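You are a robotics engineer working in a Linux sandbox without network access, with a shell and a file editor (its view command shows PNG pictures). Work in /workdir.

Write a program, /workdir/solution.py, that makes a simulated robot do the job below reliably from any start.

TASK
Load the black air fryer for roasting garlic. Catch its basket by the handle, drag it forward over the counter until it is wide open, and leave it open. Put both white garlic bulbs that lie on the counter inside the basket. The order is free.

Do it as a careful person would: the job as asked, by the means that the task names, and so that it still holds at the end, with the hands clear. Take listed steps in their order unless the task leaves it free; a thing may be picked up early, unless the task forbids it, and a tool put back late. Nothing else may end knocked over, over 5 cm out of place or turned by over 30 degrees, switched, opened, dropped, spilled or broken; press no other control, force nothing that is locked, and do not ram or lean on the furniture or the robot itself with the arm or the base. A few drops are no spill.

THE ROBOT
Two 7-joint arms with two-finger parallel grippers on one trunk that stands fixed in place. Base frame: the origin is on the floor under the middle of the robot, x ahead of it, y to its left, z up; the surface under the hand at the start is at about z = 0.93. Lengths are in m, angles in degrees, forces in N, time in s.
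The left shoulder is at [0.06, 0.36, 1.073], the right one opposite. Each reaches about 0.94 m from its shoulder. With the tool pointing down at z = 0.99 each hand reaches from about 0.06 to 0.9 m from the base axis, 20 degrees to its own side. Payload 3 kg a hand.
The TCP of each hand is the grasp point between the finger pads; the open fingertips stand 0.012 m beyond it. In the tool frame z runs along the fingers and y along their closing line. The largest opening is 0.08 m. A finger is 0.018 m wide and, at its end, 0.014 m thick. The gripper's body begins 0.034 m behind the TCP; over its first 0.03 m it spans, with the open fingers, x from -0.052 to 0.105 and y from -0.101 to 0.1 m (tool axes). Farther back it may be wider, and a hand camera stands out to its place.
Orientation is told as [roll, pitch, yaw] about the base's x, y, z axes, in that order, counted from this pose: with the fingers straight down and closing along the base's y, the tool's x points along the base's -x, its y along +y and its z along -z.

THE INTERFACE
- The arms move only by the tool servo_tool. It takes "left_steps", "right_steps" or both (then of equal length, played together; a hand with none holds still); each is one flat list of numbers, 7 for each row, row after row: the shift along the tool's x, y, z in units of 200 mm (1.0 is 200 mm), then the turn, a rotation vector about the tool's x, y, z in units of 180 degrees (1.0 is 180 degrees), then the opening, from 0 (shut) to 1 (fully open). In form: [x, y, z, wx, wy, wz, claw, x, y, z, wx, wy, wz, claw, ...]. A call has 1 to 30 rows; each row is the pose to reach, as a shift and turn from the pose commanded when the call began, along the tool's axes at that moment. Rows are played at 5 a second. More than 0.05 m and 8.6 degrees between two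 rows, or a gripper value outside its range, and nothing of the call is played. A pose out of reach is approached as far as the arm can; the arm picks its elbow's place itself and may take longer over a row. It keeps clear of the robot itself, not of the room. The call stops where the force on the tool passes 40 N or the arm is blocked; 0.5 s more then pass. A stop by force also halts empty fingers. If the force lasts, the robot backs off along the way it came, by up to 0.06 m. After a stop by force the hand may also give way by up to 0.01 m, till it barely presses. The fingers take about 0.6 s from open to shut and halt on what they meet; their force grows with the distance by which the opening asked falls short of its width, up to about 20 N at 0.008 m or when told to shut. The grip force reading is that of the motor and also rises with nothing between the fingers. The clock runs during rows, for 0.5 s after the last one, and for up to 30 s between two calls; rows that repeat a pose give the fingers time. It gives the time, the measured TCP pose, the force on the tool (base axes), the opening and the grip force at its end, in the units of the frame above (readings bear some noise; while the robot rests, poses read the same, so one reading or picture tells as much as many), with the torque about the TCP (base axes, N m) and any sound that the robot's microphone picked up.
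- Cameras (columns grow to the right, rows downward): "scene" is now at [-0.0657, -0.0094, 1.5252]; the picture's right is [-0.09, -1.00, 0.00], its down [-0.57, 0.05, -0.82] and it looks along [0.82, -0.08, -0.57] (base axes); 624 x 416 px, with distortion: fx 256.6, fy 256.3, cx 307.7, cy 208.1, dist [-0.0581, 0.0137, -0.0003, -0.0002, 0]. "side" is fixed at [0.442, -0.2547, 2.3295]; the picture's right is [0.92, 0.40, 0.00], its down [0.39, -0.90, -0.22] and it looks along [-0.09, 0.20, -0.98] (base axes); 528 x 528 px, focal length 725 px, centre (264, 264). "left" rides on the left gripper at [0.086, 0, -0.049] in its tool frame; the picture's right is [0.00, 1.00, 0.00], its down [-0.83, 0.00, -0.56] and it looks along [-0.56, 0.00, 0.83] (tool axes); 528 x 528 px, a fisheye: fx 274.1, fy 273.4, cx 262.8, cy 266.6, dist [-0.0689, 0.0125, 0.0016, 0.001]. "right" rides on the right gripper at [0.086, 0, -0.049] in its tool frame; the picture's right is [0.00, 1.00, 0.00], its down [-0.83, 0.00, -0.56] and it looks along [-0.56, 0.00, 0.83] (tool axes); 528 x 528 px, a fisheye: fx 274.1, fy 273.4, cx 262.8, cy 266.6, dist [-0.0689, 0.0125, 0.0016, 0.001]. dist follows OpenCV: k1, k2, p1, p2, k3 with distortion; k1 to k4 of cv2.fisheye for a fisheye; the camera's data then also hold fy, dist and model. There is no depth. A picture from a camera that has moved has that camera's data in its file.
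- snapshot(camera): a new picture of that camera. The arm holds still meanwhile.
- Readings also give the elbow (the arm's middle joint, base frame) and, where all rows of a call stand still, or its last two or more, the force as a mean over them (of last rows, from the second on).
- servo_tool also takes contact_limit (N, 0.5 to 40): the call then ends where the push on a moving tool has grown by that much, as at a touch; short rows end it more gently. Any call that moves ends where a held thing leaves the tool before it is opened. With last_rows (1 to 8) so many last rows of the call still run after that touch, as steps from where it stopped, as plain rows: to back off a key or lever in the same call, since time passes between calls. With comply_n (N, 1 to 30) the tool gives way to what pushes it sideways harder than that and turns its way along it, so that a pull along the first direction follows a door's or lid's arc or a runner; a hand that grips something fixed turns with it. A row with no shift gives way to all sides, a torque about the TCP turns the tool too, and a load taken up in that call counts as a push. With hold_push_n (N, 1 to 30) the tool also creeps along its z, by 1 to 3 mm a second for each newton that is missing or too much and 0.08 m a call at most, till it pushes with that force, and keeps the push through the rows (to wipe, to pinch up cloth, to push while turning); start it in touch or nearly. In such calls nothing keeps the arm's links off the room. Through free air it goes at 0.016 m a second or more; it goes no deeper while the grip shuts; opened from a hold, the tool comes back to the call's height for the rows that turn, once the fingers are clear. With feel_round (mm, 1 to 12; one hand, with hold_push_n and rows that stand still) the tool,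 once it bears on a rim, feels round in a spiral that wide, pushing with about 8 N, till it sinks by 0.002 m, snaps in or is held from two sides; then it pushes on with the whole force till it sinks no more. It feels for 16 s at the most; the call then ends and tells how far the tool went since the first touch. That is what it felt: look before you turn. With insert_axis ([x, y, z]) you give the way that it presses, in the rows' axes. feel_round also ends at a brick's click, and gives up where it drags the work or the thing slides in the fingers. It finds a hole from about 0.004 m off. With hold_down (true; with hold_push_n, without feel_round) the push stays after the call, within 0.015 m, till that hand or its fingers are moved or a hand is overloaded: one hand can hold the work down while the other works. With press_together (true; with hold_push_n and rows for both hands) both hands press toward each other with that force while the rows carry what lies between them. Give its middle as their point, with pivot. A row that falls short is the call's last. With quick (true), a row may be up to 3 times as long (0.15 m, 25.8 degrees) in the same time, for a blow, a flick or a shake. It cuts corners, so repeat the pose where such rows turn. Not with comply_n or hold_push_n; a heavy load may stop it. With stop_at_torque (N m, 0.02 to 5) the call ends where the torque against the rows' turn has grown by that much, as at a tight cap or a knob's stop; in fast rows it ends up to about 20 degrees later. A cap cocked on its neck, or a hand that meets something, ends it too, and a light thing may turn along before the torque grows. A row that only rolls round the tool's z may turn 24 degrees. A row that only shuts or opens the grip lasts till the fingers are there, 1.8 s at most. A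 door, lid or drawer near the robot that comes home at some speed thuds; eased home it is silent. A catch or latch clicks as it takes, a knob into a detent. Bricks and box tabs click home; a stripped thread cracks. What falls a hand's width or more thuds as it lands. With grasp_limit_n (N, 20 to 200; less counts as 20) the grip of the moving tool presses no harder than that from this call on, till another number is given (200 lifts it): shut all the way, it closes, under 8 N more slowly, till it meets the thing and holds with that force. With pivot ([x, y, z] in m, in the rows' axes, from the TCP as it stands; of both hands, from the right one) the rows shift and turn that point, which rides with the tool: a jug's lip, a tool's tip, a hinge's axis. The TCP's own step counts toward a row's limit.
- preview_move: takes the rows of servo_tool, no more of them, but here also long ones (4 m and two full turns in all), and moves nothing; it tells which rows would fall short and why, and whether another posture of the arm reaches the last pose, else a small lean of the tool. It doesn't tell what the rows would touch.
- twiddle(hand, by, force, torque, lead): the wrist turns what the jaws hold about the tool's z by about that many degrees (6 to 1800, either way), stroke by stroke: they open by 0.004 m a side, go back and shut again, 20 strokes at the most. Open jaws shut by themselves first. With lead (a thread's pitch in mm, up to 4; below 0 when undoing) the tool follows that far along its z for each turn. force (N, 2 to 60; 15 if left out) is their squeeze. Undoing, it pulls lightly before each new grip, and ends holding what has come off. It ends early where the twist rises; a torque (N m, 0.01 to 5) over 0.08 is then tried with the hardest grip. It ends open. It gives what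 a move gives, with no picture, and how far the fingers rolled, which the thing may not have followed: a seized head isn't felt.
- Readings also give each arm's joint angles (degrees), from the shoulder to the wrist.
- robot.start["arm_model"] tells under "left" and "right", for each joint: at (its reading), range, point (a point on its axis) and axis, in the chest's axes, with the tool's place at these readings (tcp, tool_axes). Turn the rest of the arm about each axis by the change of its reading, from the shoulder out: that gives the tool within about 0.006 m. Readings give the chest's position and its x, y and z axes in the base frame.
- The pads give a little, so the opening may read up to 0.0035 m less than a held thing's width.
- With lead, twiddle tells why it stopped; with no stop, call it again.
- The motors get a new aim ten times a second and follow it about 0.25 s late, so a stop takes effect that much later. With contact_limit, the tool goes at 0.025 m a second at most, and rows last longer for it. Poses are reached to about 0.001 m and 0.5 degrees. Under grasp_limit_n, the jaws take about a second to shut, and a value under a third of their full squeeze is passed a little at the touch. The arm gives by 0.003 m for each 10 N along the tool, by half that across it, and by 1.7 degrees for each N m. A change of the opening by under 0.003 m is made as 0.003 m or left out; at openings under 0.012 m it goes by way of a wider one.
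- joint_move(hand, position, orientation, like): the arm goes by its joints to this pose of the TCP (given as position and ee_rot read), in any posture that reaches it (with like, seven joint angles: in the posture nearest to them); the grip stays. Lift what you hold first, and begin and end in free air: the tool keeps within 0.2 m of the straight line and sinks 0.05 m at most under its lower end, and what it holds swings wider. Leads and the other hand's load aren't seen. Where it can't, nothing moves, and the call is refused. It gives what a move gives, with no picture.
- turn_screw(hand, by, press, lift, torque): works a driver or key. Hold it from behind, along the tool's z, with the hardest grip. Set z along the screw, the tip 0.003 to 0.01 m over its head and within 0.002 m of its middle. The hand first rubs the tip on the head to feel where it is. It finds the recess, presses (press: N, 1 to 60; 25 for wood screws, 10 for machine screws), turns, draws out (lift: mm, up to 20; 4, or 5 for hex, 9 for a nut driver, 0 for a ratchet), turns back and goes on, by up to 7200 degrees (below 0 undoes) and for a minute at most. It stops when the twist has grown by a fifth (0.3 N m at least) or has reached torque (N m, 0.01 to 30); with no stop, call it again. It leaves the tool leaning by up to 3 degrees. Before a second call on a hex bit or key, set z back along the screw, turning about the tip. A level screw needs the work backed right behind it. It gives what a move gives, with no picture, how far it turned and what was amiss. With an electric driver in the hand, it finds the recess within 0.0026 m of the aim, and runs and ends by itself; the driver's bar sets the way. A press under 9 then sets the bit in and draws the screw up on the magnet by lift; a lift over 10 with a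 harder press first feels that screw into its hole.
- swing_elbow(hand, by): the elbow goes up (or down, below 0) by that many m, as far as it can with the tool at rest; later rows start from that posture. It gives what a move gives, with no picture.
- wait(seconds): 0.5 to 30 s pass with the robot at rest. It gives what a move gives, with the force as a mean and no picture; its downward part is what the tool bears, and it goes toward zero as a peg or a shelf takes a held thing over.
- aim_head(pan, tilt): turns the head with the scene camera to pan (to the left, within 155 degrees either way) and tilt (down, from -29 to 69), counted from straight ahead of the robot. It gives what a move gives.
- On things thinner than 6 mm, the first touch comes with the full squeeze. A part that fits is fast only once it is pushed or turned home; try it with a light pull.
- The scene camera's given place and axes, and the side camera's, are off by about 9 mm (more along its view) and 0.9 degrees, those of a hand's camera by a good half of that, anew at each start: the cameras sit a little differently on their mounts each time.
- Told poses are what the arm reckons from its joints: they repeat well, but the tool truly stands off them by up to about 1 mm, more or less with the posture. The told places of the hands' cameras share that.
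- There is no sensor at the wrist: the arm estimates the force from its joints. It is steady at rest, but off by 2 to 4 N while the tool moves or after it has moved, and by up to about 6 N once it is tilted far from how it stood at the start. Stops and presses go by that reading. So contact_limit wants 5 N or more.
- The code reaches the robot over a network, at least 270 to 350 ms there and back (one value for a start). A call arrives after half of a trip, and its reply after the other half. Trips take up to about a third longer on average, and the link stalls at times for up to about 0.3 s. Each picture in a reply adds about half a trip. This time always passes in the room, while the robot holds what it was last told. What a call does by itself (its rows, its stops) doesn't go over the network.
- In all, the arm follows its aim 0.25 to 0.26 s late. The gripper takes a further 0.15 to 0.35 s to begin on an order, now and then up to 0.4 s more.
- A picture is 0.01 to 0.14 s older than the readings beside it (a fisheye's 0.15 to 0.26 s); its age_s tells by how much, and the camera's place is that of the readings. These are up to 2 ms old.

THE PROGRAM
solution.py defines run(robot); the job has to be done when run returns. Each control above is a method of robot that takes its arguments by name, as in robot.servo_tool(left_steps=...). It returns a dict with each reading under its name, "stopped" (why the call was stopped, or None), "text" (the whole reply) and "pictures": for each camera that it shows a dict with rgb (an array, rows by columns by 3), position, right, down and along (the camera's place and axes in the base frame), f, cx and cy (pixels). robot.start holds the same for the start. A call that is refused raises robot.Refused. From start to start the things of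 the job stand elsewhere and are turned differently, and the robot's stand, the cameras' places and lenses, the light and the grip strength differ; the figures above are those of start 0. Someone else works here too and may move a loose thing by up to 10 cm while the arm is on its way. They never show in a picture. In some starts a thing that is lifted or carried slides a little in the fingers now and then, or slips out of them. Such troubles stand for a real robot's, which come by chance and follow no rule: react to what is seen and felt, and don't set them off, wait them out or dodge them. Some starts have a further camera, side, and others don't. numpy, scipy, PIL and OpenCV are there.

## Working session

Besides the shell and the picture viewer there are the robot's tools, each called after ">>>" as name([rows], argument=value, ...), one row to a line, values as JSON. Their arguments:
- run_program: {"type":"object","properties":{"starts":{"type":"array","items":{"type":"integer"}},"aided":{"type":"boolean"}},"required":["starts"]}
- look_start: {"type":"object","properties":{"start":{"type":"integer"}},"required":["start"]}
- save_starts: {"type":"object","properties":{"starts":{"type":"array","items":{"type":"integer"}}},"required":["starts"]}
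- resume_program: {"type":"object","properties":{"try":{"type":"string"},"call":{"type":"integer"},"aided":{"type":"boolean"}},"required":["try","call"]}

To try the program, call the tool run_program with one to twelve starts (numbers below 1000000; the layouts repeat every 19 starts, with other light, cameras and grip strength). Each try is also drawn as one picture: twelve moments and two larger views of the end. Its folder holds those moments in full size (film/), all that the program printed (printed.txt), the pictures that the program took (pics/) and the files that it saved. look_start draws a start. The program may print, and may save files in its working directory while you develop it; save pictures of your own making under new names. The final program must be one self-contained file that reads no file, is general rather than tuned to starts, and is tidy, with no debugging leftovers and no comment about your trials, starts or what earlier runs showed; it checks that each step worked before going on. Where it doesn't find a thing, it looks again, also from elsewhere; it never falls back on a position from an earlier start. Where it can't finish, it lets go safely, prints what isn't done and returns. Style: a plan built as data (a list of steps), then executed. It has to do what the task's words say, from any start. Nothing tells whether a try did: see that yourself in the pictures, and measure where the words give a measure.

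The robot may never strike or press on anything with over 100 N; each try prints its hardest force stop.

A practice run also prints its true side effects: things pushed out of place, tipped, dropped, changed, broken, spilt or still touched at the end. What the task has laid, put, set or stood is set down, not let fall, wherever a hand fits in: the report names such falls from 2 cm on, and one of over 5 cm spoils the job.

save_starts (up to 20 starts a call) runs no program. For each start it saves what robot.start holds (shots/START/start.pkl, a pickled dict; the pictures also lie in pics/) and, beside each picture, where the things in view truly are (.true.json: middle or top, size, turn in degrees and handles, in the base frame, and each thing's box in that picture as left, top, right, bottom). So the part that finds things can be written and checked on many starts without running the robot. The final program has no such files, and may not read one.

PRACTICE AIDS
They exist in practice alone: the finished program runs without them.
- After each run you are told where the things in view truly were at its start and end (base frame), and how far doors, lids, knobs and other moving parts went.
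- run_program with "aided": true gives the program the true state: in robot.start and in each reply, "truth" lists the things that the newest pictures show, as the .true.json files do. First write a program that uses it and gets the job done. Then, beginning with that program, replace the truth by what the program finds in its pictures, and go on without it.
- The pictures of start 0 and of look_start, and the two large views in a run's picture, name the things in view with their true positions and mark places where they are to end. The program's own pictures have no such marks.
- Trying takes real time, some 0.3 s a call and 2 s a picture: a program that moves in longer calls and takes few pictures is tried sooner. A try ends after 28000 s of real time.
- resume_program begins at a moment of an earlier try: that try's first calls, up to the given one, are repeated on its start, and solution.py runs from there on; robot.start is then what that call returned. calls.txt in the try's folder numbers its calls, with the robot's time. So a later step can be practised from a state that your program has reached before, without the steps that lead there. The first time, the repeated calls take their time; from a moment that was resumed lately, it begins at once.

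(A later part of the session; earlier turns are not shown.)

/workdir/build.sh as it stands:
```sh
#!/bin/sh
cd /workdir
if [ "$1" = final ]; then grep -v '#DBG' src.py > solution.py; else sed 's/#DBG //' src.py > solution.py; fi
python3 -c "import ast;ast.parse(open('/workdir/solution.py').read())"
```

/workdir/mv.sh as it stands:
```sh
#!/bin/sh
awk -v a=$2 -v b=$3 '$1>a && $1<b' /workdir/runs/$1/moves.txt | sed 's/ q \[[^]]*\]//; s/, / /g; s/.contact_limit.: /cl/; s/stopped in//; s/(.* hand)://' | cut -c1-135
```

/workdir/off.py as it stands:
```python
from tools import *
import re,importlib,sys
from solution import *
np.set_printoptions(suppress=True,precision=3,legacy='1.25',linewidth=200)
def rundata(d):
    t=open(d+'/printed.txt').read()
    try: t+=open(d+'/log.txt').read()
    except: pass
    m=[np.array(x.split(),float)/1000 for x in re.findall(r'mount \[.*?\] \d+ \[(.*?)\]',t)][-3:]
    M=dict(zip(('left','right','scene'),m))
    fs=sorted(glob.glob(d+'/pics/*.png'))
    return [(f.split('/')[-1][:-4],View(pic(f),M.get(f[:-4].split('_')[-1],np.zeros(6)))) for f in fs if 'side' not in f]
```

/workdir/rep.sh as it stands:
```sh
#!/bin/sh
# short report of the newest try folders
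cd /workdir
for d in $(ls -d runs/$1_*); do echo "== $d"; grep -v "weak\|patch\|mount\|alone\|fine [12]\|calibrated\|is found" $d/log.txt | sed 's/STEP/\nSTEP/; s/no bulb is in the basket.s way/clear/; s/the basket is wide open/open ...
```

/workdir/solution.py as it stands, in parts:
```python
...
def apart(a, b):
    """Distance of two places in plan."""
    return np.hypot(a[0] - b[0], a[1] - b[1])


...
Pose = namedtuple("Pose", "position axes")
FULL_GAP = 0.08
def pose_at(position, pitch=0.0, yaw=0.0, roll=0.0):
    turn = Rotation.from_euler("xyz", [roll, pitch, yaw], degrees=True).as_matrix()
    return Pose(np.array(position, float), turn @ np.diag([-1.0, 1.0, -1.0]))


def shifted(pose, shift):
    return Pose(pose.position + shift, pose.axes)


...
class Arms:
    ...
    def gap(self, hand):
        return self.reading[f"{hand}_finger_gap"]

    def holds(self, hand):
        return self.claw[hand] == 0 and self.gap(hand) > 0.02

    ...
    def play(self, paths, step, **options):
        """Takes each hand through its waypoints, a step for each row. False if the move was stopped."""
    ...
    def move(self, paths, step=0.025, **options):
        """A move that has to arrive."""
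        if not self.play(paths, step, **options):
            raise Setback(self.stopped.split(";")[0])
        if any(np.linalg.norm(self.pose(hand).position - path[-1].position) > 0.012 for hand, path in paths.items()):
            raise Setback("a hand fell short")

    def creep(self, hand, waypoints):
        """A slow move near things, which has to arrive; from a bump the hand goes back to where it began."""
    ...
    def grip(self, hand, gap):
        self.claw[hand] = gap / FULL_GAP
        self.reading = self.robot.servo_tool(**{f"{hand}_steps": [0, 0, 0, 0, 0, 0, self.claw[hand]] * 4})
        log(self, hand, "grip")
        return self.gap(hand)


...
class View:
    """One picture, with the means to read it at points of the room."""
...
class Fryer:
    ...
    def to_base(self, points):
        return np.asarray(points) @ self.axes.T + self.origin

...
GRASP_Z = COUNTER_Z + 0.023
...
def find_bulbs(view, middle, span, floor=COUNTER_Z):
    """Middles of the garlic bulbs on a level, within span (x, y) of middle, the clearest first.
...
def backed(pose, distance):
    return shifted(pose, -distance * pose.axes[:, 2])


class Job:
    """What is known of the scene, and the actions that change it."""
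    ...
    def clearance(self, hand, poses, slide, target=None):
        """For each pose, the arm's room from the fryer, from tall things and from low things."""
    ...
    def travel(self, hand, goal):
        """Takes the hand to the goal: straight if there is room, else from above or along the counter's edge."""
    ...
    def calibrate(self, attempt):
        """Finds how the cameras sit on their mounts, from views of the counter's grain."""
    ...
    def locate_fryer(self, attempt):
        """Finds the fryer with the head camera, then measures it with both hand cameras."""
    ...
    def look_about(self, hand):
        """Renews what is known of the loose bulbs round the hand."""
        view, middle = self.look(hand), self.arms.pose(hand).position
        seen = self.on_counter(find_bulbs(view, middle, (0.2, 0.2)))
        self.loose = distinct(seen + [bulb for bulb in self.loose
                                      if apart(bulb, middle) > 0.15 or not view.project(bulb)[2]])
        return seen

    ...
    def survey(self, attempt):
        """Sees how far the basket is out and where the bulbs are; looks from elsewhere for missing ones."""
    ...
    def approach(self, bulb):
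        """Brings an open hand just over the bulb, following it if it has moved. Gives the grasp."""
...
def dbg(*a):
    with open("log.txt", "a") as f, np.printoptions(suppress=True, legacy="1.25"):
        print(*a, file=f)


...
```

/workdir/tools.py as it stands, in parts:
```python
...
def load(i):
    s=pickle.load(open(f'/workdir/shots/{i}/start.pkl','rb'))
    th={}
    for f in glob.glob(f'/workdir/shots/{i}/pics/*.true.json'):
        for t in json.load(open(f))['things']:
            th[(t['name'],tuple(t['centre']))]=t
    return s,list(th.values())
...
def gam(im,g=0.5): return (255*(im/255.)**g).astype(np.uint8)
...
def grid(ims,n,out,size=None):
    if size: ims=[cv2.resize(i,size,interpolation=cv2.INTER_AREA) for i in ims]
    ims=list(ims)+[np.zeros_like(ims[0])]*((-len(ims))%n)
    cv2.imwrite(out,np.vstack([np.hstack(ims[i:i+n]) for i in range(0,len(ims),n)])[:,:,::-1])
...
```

>>> run_program(starts=[100,102,104,106,108])

```text
start 100: the program ran to its end; ended at 768 s after 331 calls; force stops 0; side effects: garlic was dropped, not set down; garlic bulb was let fall 12 cm into its place; picture: runs/014_start100/film.png
truly, at the start (base frame, m): air fryer basket middle [0.717, 0.1, 1.018], slid to 0.0 (shut 0.0, open 0.195); garlic bulb middle [0.493, 0.518, 0.957], turned 86.0 degrees; garlic bulb middle [0.388, 0.308, 0.957], turned -170.0 degrees; microwave time dial middle [0.553, 0.391, 1.087], turned to -0.0 degrees (shut 0.0, open 330.0); air fryer timer dial middle [0.648, 0.055, 1.16], turned to 0.0 degrees (shut 0.0, open 270.0); microwave stop button middle [0.562, 0.413, 0.979], slid to -0.0 (shut 0.0, open 0.002); microwave start button middle [0.562, 0.369, 0.979], slid to -0.0 (shut 0.0, open 0.002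); air fryer temperature dial middle [0.648, 0.145, 1.16], turned to 0.0 degrees (shut 0.0, open 270.0); microwave door middle [0.578, 0.636, 1.081], turned to 0.0 degrees (shut 0.0, open 100.0); rice cooker lid middle [0.733, -0.28, 1.145], turned -90.0 degrees; bread roll middle [0.43, 0.68, 0.953]; rice cooker heat dial middle [0.603, -0.28, 0.982], turned to 210.0 degrees (shut 210.0, open 0.0); empanada middle [0.445, -0.239, 0.941], turned 90.0 degrees; rice cooker middle [0.733, -0.28, 1.025], turned -90.0 degrees; bread roll middle [0.44, 0.79, 0.953]
truly, at the end (base frame, m): air fryer basket middle [0.523, 0.1, 1.018], slid to 0.1941 (shut 0.0, open 0.195); garlic bulb middle [0.638, 0.106, 0.979], turned 143.0 degrees; air fryer basket inside top [0.6, 0.1, 0.962], turned -90.0 degrees; garlic bulb middle [0.553, 0.109, 0.979], turned 56.0 degrees; microwave time dial middle [0.553, 0.391, 1.087], turned to -0.0 degrees (shut 0.0, open 330.0); microwave stop button middle [0.562, 0.413, 0.979], slid to -0.0 (shut 0.0, open 0.002); microwave door middle [0.578, 0.636, 1.081], turned to 0.0 degrees (shut 0.0, open 100.0); microwave start button middle [0.562, 0.369, 0.979], slid to -0.0 (shut 0.0, open 0.002); bread roll middle [0.43, 0.68, 0.953]; empanada middle [0.445, -0.239, 0.941], turned 90.0 degrees; rice cooker heat dial middle [0.603, -0.28, 0.982], turned to 210.0 degrees (shut 210.0, open 0.0)
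truly, parts that move: air fryer basket slides from 0 (shut) to 195 (open) mm: 0 at the start, 0 to 194.9 on the way, 194.1 at the end; microwave time dial turns from 0 (shut) to 330 (open) degrees: -0 at the start, -0 to -0 on the way, -0 at the end; air fryer timer dial turns from 0 (shut) to 270 (open) degrees: 0 at the start, 0 to 0 on the way, 0 at the end; microwave stop button slides from 0 (shut) to 2 (open) mm: -0 at the start, -0 to -0 on the way, -0 at the end; microwave start button slides from 0 (shut) to 2 (open) mm: -0 at the start, -0 to -0 on the way, -0 at the end; air fryer temperature dial turns from 0 (shut) to 270 (open) degrees: 0 at the start, 0 to 0 on the way, 0 at the end; microwave door turns from 0 (shut) to 100 (open) degrees: 0 at the start, 0 to 0 on the way, 0 at the end; rice cooker heat dial turns from 210 (shut) to 0 (open) degrees: 210 at the start, 210 to 210 on the way, 210 at the end
Setback: stopped in row 15 (left hand): the held thing left the tool
Setback: stopped in row 17 (left hand): the force on the tool changed by as much as was asked
Setback: a bulb lies in the basket's way
Setback: stopped in row 12 (left hand): the held thing left the tool
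Setback: stopped in row 8 (left hand): the held thing left the tool
Setback: stopped in row 7 (left hand): the held thing left the tool
Setback: stopped in row 11 (left hand): the held thing left the tool
Setback: stopped in row 5 (left hand): the held thing left the tool
Done: the basket is open, with both bulbs inside.

start 102: the program ran to its end; ended at 607 s after 206 calls; force stops 0; side effects: none; picture: runs/014_start102/film.png
truly, at the start (base frame, m): air fryer basket middle [0.617, 0.0, 1.018], slid to 0.0 (shut 0.0, open 0.195); garlic bulb middle [0.437, -0.186, 0.957], turned -18.0 degrees; garlic bulb middle [0.284, -0.254, 0.957], turned 65.0 degrees; air fryer temperature dial middle [0.548, 0.045, 1.16], turned to 0.0 degrees (shut 0.0, open 270.0); air fryer timer dial middle [0.548, -0.045, 1.16], turned to 0.0 degrees (shut 0.0, open 270.0); rice cooker lid middle [0.633, -0.38, 1.145], turned -90.0 degrees; rice cooker heat dial middle [0.503, -0.38, 0.982], turned to 210.0 degrees (shut 210.0, open 0.0); rice cooker middle [0.633, -0.38, 1.025], turned -90.0 degrees; microwave time dial middle [0.453, 0.292, 1.087], turned to -0.0 degrees (shut 0.0, open 330.0); microwave start button middle [0.462, 0.269, 0.979], slid to -0.0 (shut 0.0, open 0.002); microwave stop button middle [0.462, 0.314, 0.979], slid to -0.0 (shut 0.0, open 0.002); rice cooker plug middle [0.888, -0.23, 1.13], turned -90.0 degrees; air fryer plug middle [0.888, 0.185, 1.2], turned -90.0 degrees; rice cooker cord middle [0.826, -0.266, 0.972]
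truly, at the end (base frame, m): air fryer basket middle [0.423, 0.0, 1.018], slid to 0.1945 (shut 0.0, open 0.195); garlic bulb middle [0.567, -0.005, 0.987], turned -22.0 degrees; air fryer basket inside top [0.5, 0.0, 0.962], turned -90.0 degrees; garlic bulb middle [0.489, 0.001, 0.987], turned 75.0 degrees; microwave door middle [0.478, 0.536, 1.081], turned to 0.0 degrees (shut 0.0, open 100.0); microwave time dial middle [0.453, 0.292, 1.087], turned to -0.0 degrees (shut 0.0, open 330.0); bread roll middle [0.33, 0.58, 0.953]; rice cooker heat dial middle [0.503, -0.38, 0.982], turned to 210.0 degrees (shut 210.0, open 0.0); microwave stop button middle [0.462, 0.314, 0.979], slid to -0.0 (shut 0.0, open 0.002); microwave start button middle [0.462, 0.269, 0.979], slid to -0.0 (shut 0.0, open 0.002); rice cooker lid middle [0.633, -0.38, 1.145], turned -90.0 degrees; empanada middle [0.345, -0.664, 0.941], turned 90.0 degrees; bread roll middle [0.34, 0.69, 0.953]; rice cooker middle [0.633, -0.38, 1.025], turned -90.0 degrees; microwave turntable middle [0.658, 0.528, 0.978], turned to 0.0 degrees (shut 0.0, open 90.0)
truly, parts that move: air fryer basket slides from 0 (shut) to 195 (open) mm: 0 at the start, 0 to 194.9 on the way, 194.5 at the end; air fryer temperature dial turns from 0 (shut) to 270 (open) degrees: 0 at the start, 0 to 0 on the way, 0 at the end; air fryer timer dial turns from 0 (shut) to 270 (open) degrees: 0 at the start, 0 to 0 on the way, 0 at the end; rice cooker heat dial turns from 210 (shut) to 0 (open) degrees: 210 at the start, 210 to 210 on the way, 210 at the end; microwave time dial turns from 0 (shut) to 330 (open) degrees: -0 at the start, -0 to -0 on the way, -0 at the end; microwave start button slides from 0 (shut) to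 2 (open) mm: -0 at the start, -0 to -0 on the way, -0 at the end; microwave stop button slides from 0 (shut) to 2 (open) mm: -0 at the start, -0 to -0 on the way, -0 at the end; microwave door turns from 0 (shut) to 100 (open) degrees: 0 at the start, 0 to 0 on the way, 0 at the end
Setback: stopped in row 9 (right hand): the held thing left the tool
Done: the basket is open, with both bulbs inside.

start 104: the program ran to its end; ended at 567 s after 236 calls; force stops 0; side effects: none; picture: runs/014_start104/film.png
truly, at the start (base frame, m): air fryer basket middle [0.717, 0.0, 1.018], slid to 0.0 (shut 0.0, open 0.195); garlic bulb middle [0.388, 0.303, 0.957], turned 153.0 degrees; garlic bulb middle [0.499, -0.203, 0.957], turned -167.0 degrees; microwave time dial middle [0.553, 0.292, 1.087], turned to -0.0 degrees (shut 0.0, open 330.0); air fryer temperature dial middle [0.648, 0.045, 1.16], turned to 0.0 degrees (shut 0.0, open 270.0); microwave start button middle [0.562, 0.27, 0.979], slid to -0.0 (shut 0.0, open 0.002); microwave stop button middle [0.562, 0.314, 0.979], slid to -0.0 (shut 0.0, open 0.002); air fryer timer dial middle [0.648, -0.045, 1.16], turned to 0.0 degrees (shut 0.0, open 270.0); rice cooker heat dial middle [0.603, -0.38, 0.982], turned to 210.0 degrees (shut 210.0, open 0.0); rice cooker lid middle [0.733, -0.38, 1.145], turned -90.0 degrees; microwave door middle [0.578, 0.536, 1.081], turned to 0.0 degrees (shut 0.0, open 100.0); rice cooker middle [0.733, -0.38, 1.025], turned -90.0 degrees; empanada middle [0.41, -0.5, 0.941], turned 90.0 degrees; microwave turntable middle [0.758, 0.528, 0.978], turned to 0.0 degrees (shut 0.0, open 90.0); bread roll middle [0.43, 0.58, 0.953]
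truly, at the end (base frame, m): air fryer basket middle [0.523, 0.0, 1.018], slid to 0.1948 (shut 0.0, open 0.195); garlic bulb middle [0.601, 0.0, 0.989], turned 157.0 degrees; air fryer basket inside top [0.6, 0.0, 0.962], turned -90.0 degrees; garlic bulb middle [0.672, 0.0, 0.989], turned -158.0 degrees; empanada middle [0.41, -0.5, 0.941], turned 90.0 degrees; microwave door middle [0.578, 0.536, 1.081], turned to 0.0 degrees (shut 0.0, open 100.0); bread roll middle [0.43, 0.58, 0.953]; microwave time dial middle [0.553, 0.292, 1.087], turned to -0.0 degrees (shut 0.0, open 330.0); microwave stop button middle [0.562, 0.314, 0.979], slid to -0.0 (shut 0.0, open 0.002); bread roll middle [0.44, 0.69, 0.953]; rice cooker heat dial middle [0.603, -0.38, 0.982], turned to 210.0 degrees (shut 210.0, open 0.0); microwave start button middle [0.562, 0.27, 0.979], slid to -0.0 (shut 0.0, open 0.002); rice cooker lid middle [0.733, -0.38, 1.145], turned -90.0 degrees
truly, parts that move: air fryer basket slides from 0 (shut) to 195 (open) mm: 0 at the start, 0 to 195 on the way, 194.8 at the end; microwave time dial turns from 0 (shut) to 330 (open) degrees: -0 at the start, -0 to -0 on the way, -0 at the end; air fryer temperature dial turns from 0 (shut) to 270 (open) degrees: 0 at the start, 0 to 0 on the way, 0 at the end; microwave start button slides from 0 (shut) to 2 (open) mm: -0 at the start, -0 to -0 on the way, -0 at the end; microwave stop button slides from 0 (shut) to 2 (open) mm: -0 at the start, -0 to -0 on the way, -0 at the end; air fryer timer dial turns from 0 (shut) to 270 (open) degrees: 0 at the start, 0 to 0 on the way, 0 at the end; rice cooker heat dial turns from 210 (shut) to 0 (open) degrees: 210 at the start, 210 to 210 on the way, 210 at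 the end; microwave door turns from 0 (shut) to 100 (open) degrees: 0 at the start, 0 to 0 on the way, 0 at the end
Setback: stopped in row 7 (left hand): the force on the tool changed by as much as was asked
Setback: stopped in row 6 (left hand): the force on the tool changed by as much as was asked
Done: the basket is open, with both bulbs inside.

start 106: the program ran to its end; ended at 534 s after 206 calls; force stops 0; side effects: none; picture: runs/014_start106/film.png
truly, at the start (base frame, m): air fryer basket middle [0.717, 0.05, 1.018], slid to 0.0 (shut 0.0, open 0.195); garlic bulb middle [0.435, -0.181, 0.957], turned -171.0 degrees; garlic bulb middle [0.383, -0.353, 0.957], turned -49.0 degrees; air fryer temperature dial middle [0.648, 0.095, 1.16], turned to 0.0 degrees (shut 0.0, open 270.0); air fryer timer dial middle [0.648, 0.005, 1.16], turned to 0.0 degrees (shut 0.0, open 270.0); microwave time dial middle [0.553, 0.342, 1.087], turned to -0.0 degrees (shut 0.0, open 330.0); rice cooker lid middle [0.733, -0.33, 1.145], turned -90.0 degrees; rice cooker heat dial middle [0.603, -0.33, 0.982], turned to 210.0 degrees (shut 210.0, open 0.0); microwave start button middle [0.562, 0.32, 0.979], slid to -0.0 (shut 0.0, open 0.002); microwave stop button middle [0.562, 0.364, 0.979], slid to -0.0 (shut 0.0, open 0.002); rice cooker middle [0.733, -0.33, 1.025], turned -90.0 degrees; air fryer plug middle [0.988, 0.235, 1.2], turned -90.0 degrees; microwave door middle [0.578, 0.586, 1.081], turned to 0.0 degrees (shut 0.0, open 100.0)
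truly, at the end (base frame, m): air fryer basket middle [0.523, 0.05, 1.018], slid to 0.1949 (shut 0.0, open 0.195); garlic bulb middle [0.598, 0.05, 0.989], turned -157.0 degrees; air fryer basket inside top [0.6, 0.05, 0.962], turned -90.0 degrees; garlic bulb middle [0.658, 0.051, 0.989], turned -60.0 degrees; microwave time dial middle [0.553, 0.342, 1.087], turned to -0.0 degrees (shut 0.0, open 330.0); microwave door middle [0.578, 0.586, 1.081], turned to 0.0 degrees (shut 0.0, open 100.0); bread roll middle [0.43, 0.63, 0.953]; empanada middle [0.446, -0.6, 0.941], turned 90.0 degrees; microwave stop button middle [0.562, 0.364, 0.979], slid to -0.0 (shut 0.0, open 0.002); microwave start button middle [0.562, 0.32, 0.979], slid to -0.0 (shut 0.0, open 0.002); rice cooker heat dial middle [0.603, -0.33, 0.982], turned to 210.0 degrees (shut 210.0, open 0.0); bread roll middle [0.44, 0.74, 0.953]
truly, parts that move: air fryer basket slides from 0 (shut) to 195 (open) mm: 0 at the start, 0 to 195 on the way, 194.9 at the end; air fryer temperature dial turns from 0 (shut) to 270 (open) degrees: 0 at the start, 0 to 0 on the way, 0 at the end; air fryer timer dial turns from 0 (shut) to 270 (open) degrees: 0 at the start, 0 to 0 on the way, 0 at the end; microwave time dial turns from 0 (shut) to 330 (open) degrees: -0 at the start, -0 to -0 on the way, -0 at the end; rice cooker heat dial turns from 210 (shut) to 0 (open) degrees: 210 at the start, 210 to 210 on the way, 210 at the end; microwave start button slides from 0 (shut) to 2 (open) mm: -0 at the start, -0 to -0 on the way, -0 at the end; microwave stop button slides from 0 (shut) to 2 (open) mm: -0 at the start, -0 to -0 on the way, -0 at the end; microwave door turns from 0 (shut) to 100 (open) degrees: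 0 at the start, 0 to 0 on the way, 0 at the end
Setback: stopped in row 18 (right hand): the held thing left the tool
Done: the basket is open, with both bulbs inside.

start 108: the program ran to its end; ended at 491 s after 197 calls; force stops 0; side effects: none; picture: runs/014_start108/film.png
truly, at the start (base frame, m): air fryer basket middle [0.667, 0.05, 1.018], slid to 0.0 (shut 0.0, open 0.195); garlic bulb middle [0.33, -0.058, 0.957], turned 125.0 degrees; garlic bulb middle [0.326, -0.296, 0.957], turned 92.0 degrees; air fryer temperature dial middle [0.598, 0.095, 1.16], turned to 0.0 degrees (shut 0.0, open 270.0); rice cooker lid middle [0.683, -0.33, 1.145], turned -90.0 degrees; air fryer timer dial middle [0.598, 0.005, 1.16], turned to 0.0 degrees (shut 0.0, open 270.0); rice cooker heat dial middle [0.553, -0.33, 0.982], turned to 210.0 degrees (shut 210.0, open 0.0); microwave time dial middle [0.503, 0.342, 1.087], turned to -0.0 degrees (shut 0.0, open 330.0); rice cooker middle [0.683, -0.33, 1.025], turned -90.0 degrees; microwave start button middle [0.512, 0.32, 0.979], slid to -0.0 (shut 0.0, open 0.002); microwave stop button middle [0.512, 0.364, 0.979], slid to -0.0 (shut 0.0, open 0.002); rice cooker cord middle [0.876, -0.216, 0.972]; rice cooker plug middle [0.938, -0.18, 1.13], turned -90.0 degrees; empanada middle [0.396, -0.563, 0.941], turned 90.0 degrees
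truly, at the end (base frame, m): air fryer basket middle [0.473, 0.05, 1.018], slid to 0.1947 (shut 0.0, open 0.195); garlic bulb middle [0.621, 0.049, 0.989], turned 112.0 degrees; air fryer basket inside top [0.55, 0.05, 0.962], turned -90.0 degrees; garlic bulb middle [0.553, 0.053, 0.989], turned 107.0 degrees; microwave time dial middle [0.503, 0.342, 1.087], turned to -0.0 degrees (shut 0.0, open 330.0); microwave door middle [0.528, 0.586, 1.081], turned to 0.0 degrees (shut 0.0, open 100.0); empanada middle [0.396, -0.563, 0.941], turned 90.0 degrees; bread roll middle [0.38, 0.63, 0.953]; microwave stop button middle [0.512, 0.364, 0.979], slid to -0.0 (shut 0.0, open 0.002); microwave start button middle [0.512, 0.32, 0.979], slid to -0.0 (shut 0.0, open 0.002); rice cooker heat dial middle [0.553, -0.33, 0.982], turned to 210.0 degrees (shut 210.0, open 0.0); bread roll middle [0.39, 0.74, 0.953]; rice cooker lid middle [0.683, -0.33, 1.145], turned -90.0 degrees
truly, parts that move: air fryer basket slides from 0 (shut) to 195 (open) mm: 0 at the start, 0 to 195 on the way, 194.7 at the end; air fryer temperature dial turns from 0 (shut) to 270 (open) degrees: 0 at the start, 0 to 0 on the way, 0 at the end; air fryer timer dial turns from 0 (shut) to 270 (open) degrees: 0 at the start, 0 to 0 on the way, 0 at the end; rice cooker heat dial turns from 210 (shut) to 0 (open) degrees: 210 at the start, 210 to 210 on the way, 210 at the end; microwave time dial turns from 0 (shut) to 330 (open) degrees: -0 at the start, -0 to -0 on the way, -0 at the end; microwave start button slides from 0 (shut) to 2 (open) mm: -0 at the start, -0 to -0 on the way, -0 at the end; microwave stop button slides from 0 (shut) to 2 (open) mm: -0 at the start, -0 to -0 on the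 way, -0 at the end; microwave door turns from 0 (shut) to 100 (open) degrees: 0 at the start, 0 to 0 on the way, 0 at the end
Setback: stopped in row 10 (right hand): the force on the tool changed by as much as was asked
Setback: stopped in row 10 (right hand): the force on the tool changed by as much as was asked
Done: the basket is open, with both bulbs inside.
```

```bash
cd /workdir && ./rep.sh 014 300 | sed 's/the force on the tool.\{0,40\}//; s/stopped in //' | grep -v rough | sed -n '1,/start102/p' | cut -c1-230; awk '{print}' runs/014_start100/moves.txt | sed 's/ q \[[^]]*\]//; s/, / /g; s/F \[[^]]*\]//; s/.contact_limit.: /cl/; s/stopped in//; s/(.* hand)://' | awk '{g=0; for(i=1;i<=NF;i++) if($i=="gap") g=$(i+1); if (g<0.07 && $1>150) print}' | cut -c1-100
```

```text
== runs/014_start100
STEP misplaced 59.8| grasp left 3.4 -25 [-0.097 0.42 ] [[0.227 0.043 0.022]]| MISPLACE [-0.068 0.372 0.953] 11.8|SETBACK row 15 (left hand): the held thing left the tool 97.2| slide -0.01| loose [[-0.206, 0.206], [-0.106, 0.431]]
STEP misplaced 111.4| grasp left 0.1 -15 [-0.206 0.206] [[0.181 0.145 0.121]]| MISPLACE [-0.024 0.107 0.953] 5.4| slide -0.007| loose [[-0.019, 0.107], [-0.106, 0.431]]
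STEP beside 191.1| grasp left 5.4 -25 [-0.106 0.431] [[0.232 0.035 0.029]]|SETBACK row 17 (left hand): loose [[-0.019, 0.107], [-0.106, 0.431]]
STEP beside 230.0| grasp left 2.1 -25 [-0.106 0.431] [[0.298 0.051 0.02 ]]| grasp left 2.7 -25 [-0.104 0.417] [[0.287 0.049 0.009]]|SETBACK a bulb lies in the basket's way 304.6| slide -0.007| loose [[-0.019, 0.107], [-0.092, 0.16
STEP clear 311.2| grasp left 0.1 -15 [-0.092 0.169] [[0.068 0.075 0.025]]|SETBACK row 12 (left hand): the held thing left the tool 334.3| slide -0.01| loose [[-0.078, 0.206], [-0.019, 0.107]]
STEP clear 351.5| grasp left 2.2 -25 [-0.078 0.206] [[0.093 0.05 0.028]]| slide -0.006| loose [[-0.019, 0.107], [-0.147, 0.284]]
STEP clear 387.9| grasp left 6.1 -25 [-0.019 0.107] [[0.019 0.032 0.103]]| slide -0.007| loose [[-0.09, 0.403], [-0.147, 0.284]]
STEP open 469.6| pulled 0.1948 True y 0.1001| slide 0.192| loose [[-0.091, 0.407], [-0.147, 0.287]]
STEP one 508.5| grasp left 0.0 -15 [-0.147 0.287] [[0.056 0.08 0.046]]|SETBACK row 8 (left hand): the held thing left the tool 524.4| slide 0.192| loose [[-0.09, 0.406], [-0.147, 0.283]]
STEP one 529.9| grasp left 0.1 -15 [-0.147 0.283] [[0.067 0.08 0.032]]|SETBACK row 7 (left hand): the held thing left the tool 545.5| slide 0.192| loose [[-0.09, 0.406], [-0.152, 0.289]]
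STEP one 551.0| grasp left 0.1 -15 [-0.152 0.289] [[0.052 0.086 0.06 ]]|SETBACK row 11 (left hand): the held thing left the tool 623.7
STEP no hand is in the basket 623.7| slide 0.192| inside [[0.0449, 0.0158, 0.979]]| loose [[-0.091, 0.407]]
STEP both 648.8| grasp left 4.9 -25 [-0.091 0.407] [[0.138 0.036 0.012]]|SETBACK row 5 (left hand): the held thing left the tool 674.4| slide 0.192| loose [[-0.09, 0.408]]
STEP both 693.0| grasp left 7.0 -25 [-0.09 0.408] [[0.123 0.036 0.037]]| inside [[0.0499, 0.0143, 0.979], [-0.0296, 0.0117, 0.979]]| slide 0.192| loose []|

== runs/014_start102
155.8 left [0.5693 0.2098 1.0323] [0.0 -24.7 -15.3]  gap 0.0515 {cl10} 
159.4 left [0.5688 0.21 0.9782] [0.2 -25.3 -14.8]  gap 0.0515 {cl10} 
163.3 left [0.5694 0.2098 0.9543] [0.0 -24.8 -14.8]  gap 0.0515 {cl6}  row 15  the force on the tool
258.8 left [0.4897 0.5247 0.9535] [-0.2 -24.9 -29.7]  gap 0.0439 grip 
261.7 left [0.469 0.5252 1.0327] [-0.2 -24.9 -29.7]  gap 0.0439  
268.8 left [0.4691 0.5245 1.1501] [-0.2 -24.9 -29.8]  gap 0.0439 {cl10} 
272.4 left [0.4158 0.5248 1.15] [-0.2 -24.9 -29.8]  gap 0.0439 {cl10} 
275.4 left [0.4139 0.2723 1.1486] [0.6 -25.1 14.7]  gap 0.0439  
276.9 left [0.5036 0.2718 1.1499] [0.0 -25.0 14.9]  gap 0.0439  
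278.8 left [0.5034 0.2707 1.0332] [-0.5 -25.0 15.5]  gap 0.0439  
282.4 left [0.5036 0.272 0.9781] [0.0 -25.0 14.8]  gap 0.0439 {cl10} 
286.3 left [0.5037 0.271 0.9536] [0.0 -25.1 14.9]  gap 0.0438 {cl6}  row 15  the force on the tool c
323.7 left [0.5008 0.2745 0.9529] [-0.1 -15.3 15.0]  gap 0.0442 grip 
326.6 left [0.5006 0.2737 1.0333] [0.0 -14.8 15.0]  gap 0.0411  
330.1 left [0.5009 0.2732 1.0771] [0.0 -14.9 15.0]  gap 0.0278 {cl10}  row 12  the held thing left t
334.3 left [0.5007 0.2741 1.0335] [0.0 -14.9 15.0]  gap 0.0  
363.9 left [0.5137 0.309 0.9534] [0.2 -24.8 14.9]  gap 0.0456 grip 
367.0 left [0.473 0.3096 1.0323] [0.0 -25.3 15.0]  gap 0.0456  
369.7 left [0.445 0.3835 1.0328] [-0.2 -24.7 0.3]  gap 0.0436  
373.2 left [0.4443 0.3843 0.978] [-0.1 -25.0 -0.1]  gap 0.0436 {cl10} 
376.8 left [0.4448 0.3839 0.9577] [0.0 -25.2 -0.2]  gap 0.0434 {cl6}  row 14  the force on the tool 
416.4 left [0.5768 0.2088 0.9532] [0.4 -24.9 -15.1]  gap 0.0513 grip 
420.1 left [0.4964 0.2095 1.0326] [-0.1 -25.0 -14.9]  gap 0.0513  
422.4 left [0.4959 0.21 1.1501] [-0.1 -24.9 -14.9]  gap 0.0513  
424.0 left [0.4132 0.2102 1.1497] [-0.1 -25.0 -14.9]  gap 0.0513  
427.2 left [0.4162 0.5038 1.1496] [-0.1 -25.2 0.0]  gap 0.0513  
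432.6 left [0.5054 0.5039 1.1502] [-0.1 -25.2 0.0]  gap 0.0513 {cl10} 
439.4 left [0.5049 0.5027 1.0326] [0.0 -24.7 0.0]  gap 0.0501 {cl10} 
443.0 left [0.5051 0.5039 0.9784] [0.0 -25.2 0.0]  gap 0.0501 {cl10} 
446.8 left [0.5058 0.5025 0.9532] [0.0 -25.2 -0.1]  gap 0.0501 {cl6}  row 15  the force on the tool 
485.6 right [0.5922 0.1001 1.0365] [-0.1 -35.1 -0.6]  gap 0.0361 grip 
490.2 right [0.4106 0.1003 1.0362] [0.0 -35.4 -0.2]  gap 0.036 {'comply_n': 8} 
495.0 right [0.3973 0.1001 1.0362] [0.0 -35.4 -0.1]  gap 0.036 {cl10}  row 20  the force on the tool
520.1 left [0.4497 0.3854 0.9532] [0.0 -15.1 0.2]  gap 0.0445 grip 
522.6 left [0.4491 0.3856 1.022] [0.0 -15.3 -0.4]  gap 0.0347   row 8  the held thing left the tool;
541.4 left [0.4522 0.3773 0.9558] [0.6 -15.3 -15.0]  gap 0.0454 grip 
543.7 left [0.4514 0.378 1.003] [-0.4 -14.8 -15.2]  gap 0.0086   row 7  the held thing left the tool
562.6 left [0.4434 0.3927 0.9535] [0.0 -14.9 15.1]  gap 0.0495 grip 
565.4 left [0.442 0.392 1.0325] [0.0 -14.8 15.1]  gap 0.0495  
567.5 left [0.4414 0.3915 1.1504] [0.0 -14.9 15.1]  gap 0.0495  
571.2 left [0.4825 0.1006 1.1589] [0.1 -20.2 -0.3]  gap 0.046  
573.4 left [0.5775 0.1001 1.16] [0.2 -20.1 -0.7]  gap 0.0459  
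578.6 left [0.618 0.0999 1.0913] [-0.2 -26.8 -0.1]  gap 0.0459 {cl10} 
583.6 left [0.6272 0.1002 1.0249] [-0.1 -26.1 -0.5]  gap 0.0459 {cl10} 
587.8 left [0.6279 0.0991 1.0068] [0.2 -18.4 -0.7]  gap 0.0459 {cl6} 
592.1 left [0.635 0.1004 0.9844] [0.2 -15.0 -0.3]  gap 0.0459 {cl6}  row 17  the force on the tool c
604.4 left [0.6053 0.0998 0.985] [-0.1 -0.3 -0.3]  gap 0.0417 grip 
610.0 left [0.6214 0.1001 0.9881] [0.0 -14.0 -0.5]  gap 0.0417 {cl10} 
611.6 left [0.6214 0.1001 0.9878] [0.0 -13.9 -0.5]  gap 0.0415 grip 
615.0 left [0.6247 0.0995 1.0099] [0.0 -19.9 -0.5]  gap 0.0415 {cl10} 
619.2 left [0.624 0.1009 1.0756] [-0.1 -29.1 -0.3]  gap 0.0413  
621.9 left [0.5974 0.0999 1.1312] [-0.2 -22.4 -0.3]  gap 0.0137   row 11  the held thing left the to
625.6 left [0.577 0.1002 1.1592] [0.0 -20.0 -0.3]  gap 0.0137  
627.2 left [0.4831 0.101 1.1598] [0.0 -20.2 -0.3]  gap 0.0137  
670.7 left [0.5011 0.5042 0.9538] [0.0 -25.2 0.0]  gap 0.0504 grip 
672.6 left [0.4758 0.5043 0.9794] [0.1 -24.9 0.0]  gap 0.0218   row 5  the held thing left the tool;
716.1 left [0.5002 0.5068 0.9529] [0.5 -24.9 14.4]  gap 0.0523 grip 
719.2 left [0.4608 0.5065 1.0331] [-0.3 -25.0 15.3]  gap 0.0523  
721.3 left [0.4609 0.5069 1.1495] [-0.4 -24.9 15.2]  gap 0.0521  
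722.5 left [0.4152 0.506 1.1499] [-0.4 -25.0 15.2]  gap 0.0521  
726.7 left [0.4132 0.1022 1.1585] [0.3 -20.2 -0.3]  gap 0.0521  
728.1 left [0.4828 0.1013 1.1598] [-0.2 -19.9 -0.2]  gap 0.0517  
730.3 left [0.5774 0.0993 1.1601] [0.0 -20.0 -0.7]  gap 0.0513  
735.5 left [0.6181 0.1006 1.0911] [0.2 -26.5 -0.3]  gap 0.0506 {cl10} 
740.4 left [0.6271 0.0994 1.0274] [-0.3 -26.5 -0.5]  gap 0.0494 {cl10} 
742.9 left [0.6272 0.0993 1.0275] [0.0 -23.5 -0.4]  gap 0.0494 {cl6}  row 8  the force on the tool c
```

```bash
cd /workdir && cat > t_g.py <<'E'
from off import *
d='runs/014_start100'
V=[(n,v) for n,v in rundata(d) if 'left' in n][6:]
ims=[]
for n,v in V:
    im=gam(v.picture['rgb'][130:370,143:383],.8).copy(); cv2.putText(im,n,(5,15),0,.5,(255,255,0),1); ims.append(im)
grid(ims,6,'v/a.png')
E
python3 t_g.py
```

```text
(no output)
```

View /workdir/v/a.png

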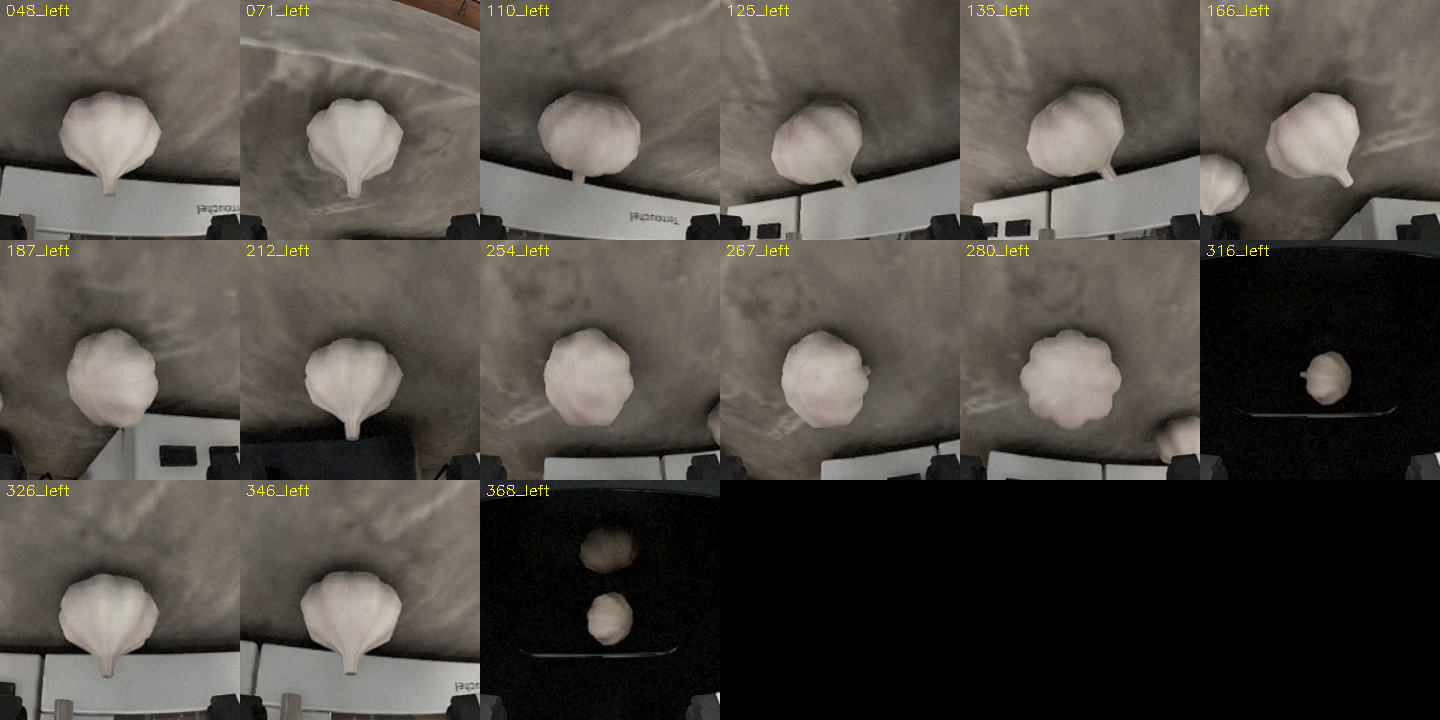

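```bash
cd /workdir && cat > t_gr.py <<'E'
import glob,re,sys,numpy as np
def parse(d):
    R=[]
    for l in open(d+'/moves.txt'):
        m=re.match(r'([\d.]+) (\w+) \[(.*?)\] \[(.*?)\] F \[(.*?)\] gap ([\d.]+) q \[.*?\](.*)',l)
        R.append((float(m[1]),m[2],np.array(eval(m[3])),np.array(eval(m[4])),float(m[6]),m[7]))
    return R
if __name__=='__main__':
  for d in sorted(sum((glob.glob(f'runs/{p}_*') for p in sys.argv[1:]),[])):
    try: R=parse(d)
    except: continue
    out=[]
    for i,r in enumerate(R):
        if 'grip' in r[5] and r[2][2]<0.96 and r[4]<0.07 and R[i-1][4]>0.07:
            g=[r[4]]; end=''
            for q in R[i+1:]:
                if 'grip' in q[5]: break
                if 'left the tool' in q[5] or q[4]<0.03: end=f' LOST z{q[2][2]:.2f} t{q[0]-r[0]:.0f}'; break
                if 'stopped' not in q[5]: g.append(q[4])
            out.append(f"{r[3][1]:.0f}:{g[0]*1000:.1f}"+(f">{g[-1]*1000:.1f}" if g[0]-g[-1]>0.0006 else '')+end)
    print(d[5:8],d[14:],' | '.join(out))
E
python3 t_gr.py 009 010 011 012 013 014
```

```text
009 0 -15:51.5 | -0:49.0
010 20 -15:52.2 | -15:52.0 | 0:52.2>51.5
010 22 -15:49.5 | -15:51.5
010 23 0:51.0 | -15:49.2
010 25 -15:52.4 LOST z1.03 t5 | -15:44.0 | -15:45.6 | 0:52.0 LOST z1.03 t2 | -0:46.4>43.2
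010 26 -15:51.5 | -15:51.5 | 15:48.8
010 35 -0:51.8
011 24 -15:51.5 | -25:49.0
011 27 -15:49.0 | -15:48.6 | 0:50.5
011 29 -15:51.6 | -15:51.3>50.0 | -25:51.6
011 31 -15:49.5 | -15:49.1>48.4 | 0:49.9>48.4
011 34 -15:52.0 | -15:52.0 | 0:52.0
011 36 
011 44 -15:51.6 | -0:49.1 | -15:50.7 | -15:51.5
011 54 -15:52.2 | -15:48.6 | -15:52.2
012 21 -15:52.2 | -15:52.2 | -0:52.0
012 28 -15:50.8 | -15:50.0 | -15:52.2
012 30 -15:51.3 | 0:51.7
012 32 -15:51.5 | -15:51.7 | 15:52.2
012 33 -15:49.3>48.5 | -15:48.5 LOST z1.14 t4 | -15:47.0 LOST z1.00 t2 | -15:47.5>45.5 | 15:51.5
012 37 -15:52.3 LOST z1.03 t2 | -15:48.3>42.2 | -25:52.3
012 55 -15:50.3 | -15:50.3 | -25:50.7
013 100 -25:49.1 | -25:48.8 | -25:48.8 | -25:48.8
013 101 -15:52.4 | -15:52.2 | -0:52.4 | -15:52.2 | -15:52.4 | -0:49.1
013 102 15:49.1 | -15:49.4 | -15:49.3>48.6
013 104 -15:52.0 | -15:51.9>51.0 | -15:50.8>50.1 | -15:49.3>48.4
013 105 -15:52.3 | -25:52.3>49.8 | -25:49.0 | -15:51.9
014 100 -25:49.1 LOST z1.09 t7 | -15:52.0 | -25:43.9 | -15:44.2>41.1 LOST z1.08 t6 | -25:45.6>43.6 | -25:51.3>50.1 | -15:44.5 LOST z1.02 t2 | -15:45.4 LOST z1.00 t2 | -15:49.5>45.9 | -25:50.4 LOST z0.98 t2 | -25:52.3>49.4
014 102 15:49.3>48.6 | -15:49.8 | -15:49.6 LOST z1.03 t3 | -15:45.6 | -25:49.8
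014 104 -15:52.0 | -25:49.0 | -15:50.5 | -15:50.1 | -15:49.8>49.0 | -25:48.6
014 106 -15:51.6 | -0:52.3 | -15:52.3 | -15:52.3 | -25:49.0
014 108 -16:51.4>50.8 | -15:48.6 | -15:51.1 | -15:50.8>48.6 | -15:48.6
```

```bash
cd /workdir && ./mv.sh 014_start106 0 600 | grep -B3 -A1 "held thing" | cut -c1-110; cat > exp1.py <<'E'


# ---- experiment (development only)
def triangulate(views, points):
    rays = [(p - v.position) / np.linalg.norm(p - v.position) for v, p in zip(views, points)]
    across = [np.eye(3) - np.outer(r, r) for r in rays]
    return np.linalg.solve(sum(across), sum(a @ p for a, p in zip(across, points)))


def run(robot):
    job = Job(robot)
    job.calibrate(0); job.locate_fryer(0); job.survey(0)
    rng = np.random.default_rng(int(robot.start["pictures"]["scene"]["rgb"].sum()))
    home = job.fryer.to_base([-0.1, -0.12, 0.95])
    bulb = min(job.loose, key=lambda b: apart(b, home))
    for cycle in range(16):
        try:
            hand = "right"
            yaw, pitch = rng.choice([-15, 0, 15, 30]), rng.choice([-15, -15, -25, 0])
            grasp = job.approach(bulb) if cycle == 0 else None
            pose = grasp.pose if grasp else pose_at([*bulb[:2], GRASP_Z], pitch, yaw)
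            if not grasp and (job.clearance(hand, [pose], 0.0, bulb)[0] < [0.012, 0.04, 0.005]).any():
                pose = job.approach(bulb).pose
            views, pts = [], []
            for back in (0.17, 0.07):
                job.travel(hand, backed(pose, back))
                reply = robot.snapshot(camera=hand)
                v = View(reply["pictures"][hand], job.mounts[hand])
                views.append(v); pts.append(min(find_bulbs(v, pose.position, (0.1, 0.1)), key=lambda b: apart(b, bulb)))
            truth = min((t for t in reply["truth"] if "garlic" in t["name"]), key=lambda t: apart(t["centre"], bulb))
            tri = triangulate(views, pts)
            two = cycle % 2 == 0
            aim = tri if two else pts[1]
            pose = Pose(np.r_[aim[:2], GRASP_Z], pose.axes)
            job.arms.creep(hand, [backed(pose, 0.055), pose])
            gaps = [job.arms.grip(hand, 0)]
            for shift in ([0, 0, 0.05], [0.0, 0.05, 0.06], [0, -0.05, 0.06], [0, 0, 0.05]):
                if job.arms.holds(hand):
                    job.arms.play({hand: [shifted(pose, shift)]}, 0.02)
                    job.arms.reading = robot.wait(seconds=3)
                    gaps.append(job.arms.gap(hand))
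            dbg("CYC", cycle, "two" if two else "one", "tz %.0f" % (1000 * (truth["centre"][2] - 0.93)), "h %.1f" % (1000 * (tri[2] - 0.93)),
                "d1", ((pts[1] - truth["centre"]) @ pose.axes * 1000).round(1)[:2], "tri-1", ((tri - pts[1]) @ pose.axes * 1000).round(1)[:2],
                "gaps", (np.array(gaps) * 1000).round(1), "LOST" * (not job.arms.holds(hand)))
            if job.arms.holds(hand):
                job.arms.move({hand: [pose_at([*home[:2], 1.03], -20 if cycle % 2 else 10, rng.uniform(-20, 30), rng.choice([-30, 30]))]})
            job.arms.grip(hand, FULL_GAP)
            job.arms.move({hand: [pose_at([home[0] - 0.03, home[1], 1.13], 0, 0)]})
            bulb = min(job.look_about(hand), key=lambda b: apart(b, home))
        except (Setback, robot.Refused, ValueError) as e:
            dbg("ERR", str(e)[:60])
            job.arms.grip("right", FULL_GAP)
            job.survey(0)
            bulb = min(job.loose, key=lambda b: apart(b, home))
E
./build.sh; cat exp1.py >> solution.py; python3 -c "import solution"; python3 -c "
import json;print([t for t in json.load(open('shots/0/pics/000_scene.true.json'))['things'] if 'garlic' in t['name']][0])"
```

```text
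389.9 right [0.6339 0.0496 0.9852] [-0.2 -15.1 -0.5] F [-2.6 0.4 0.8] gap 0.0751 grip 
394.7 right [0.6045 0.0503 0.9851] [0.2 -0.1 -0.5] F [-3.4 0.7 0.8] gap 0.0751 {cl10} 
396.8 right [0.6045 0.0502 0.9851] [0.2 -0.1 -0.5] F [-3.5 1.0 0.7] gap 0.0398 grip 
400.9 right [0.6262 0.0502 0.988] [-0.2 -14.0 -0.6] F [-3.8 -0.4 -0.3] gap 0.0377 {cl10}  row 18  the held thi
405.8 right [0.6039 0.0502 0.9849] [0.2 -0.3 -0.5] F [-1.3 1.0 0.0] gap 0.0377  
{'name': 'garlic bulb', 'centre': [0.38, 0.289, 0.957], 'size': [0.054, 0.054, 0.054], 'yaw': 109.0, 'tilt': 0, 'foot_top_z': [0.93, 0.984], 'box': [171, 291, 193, 312]}
```

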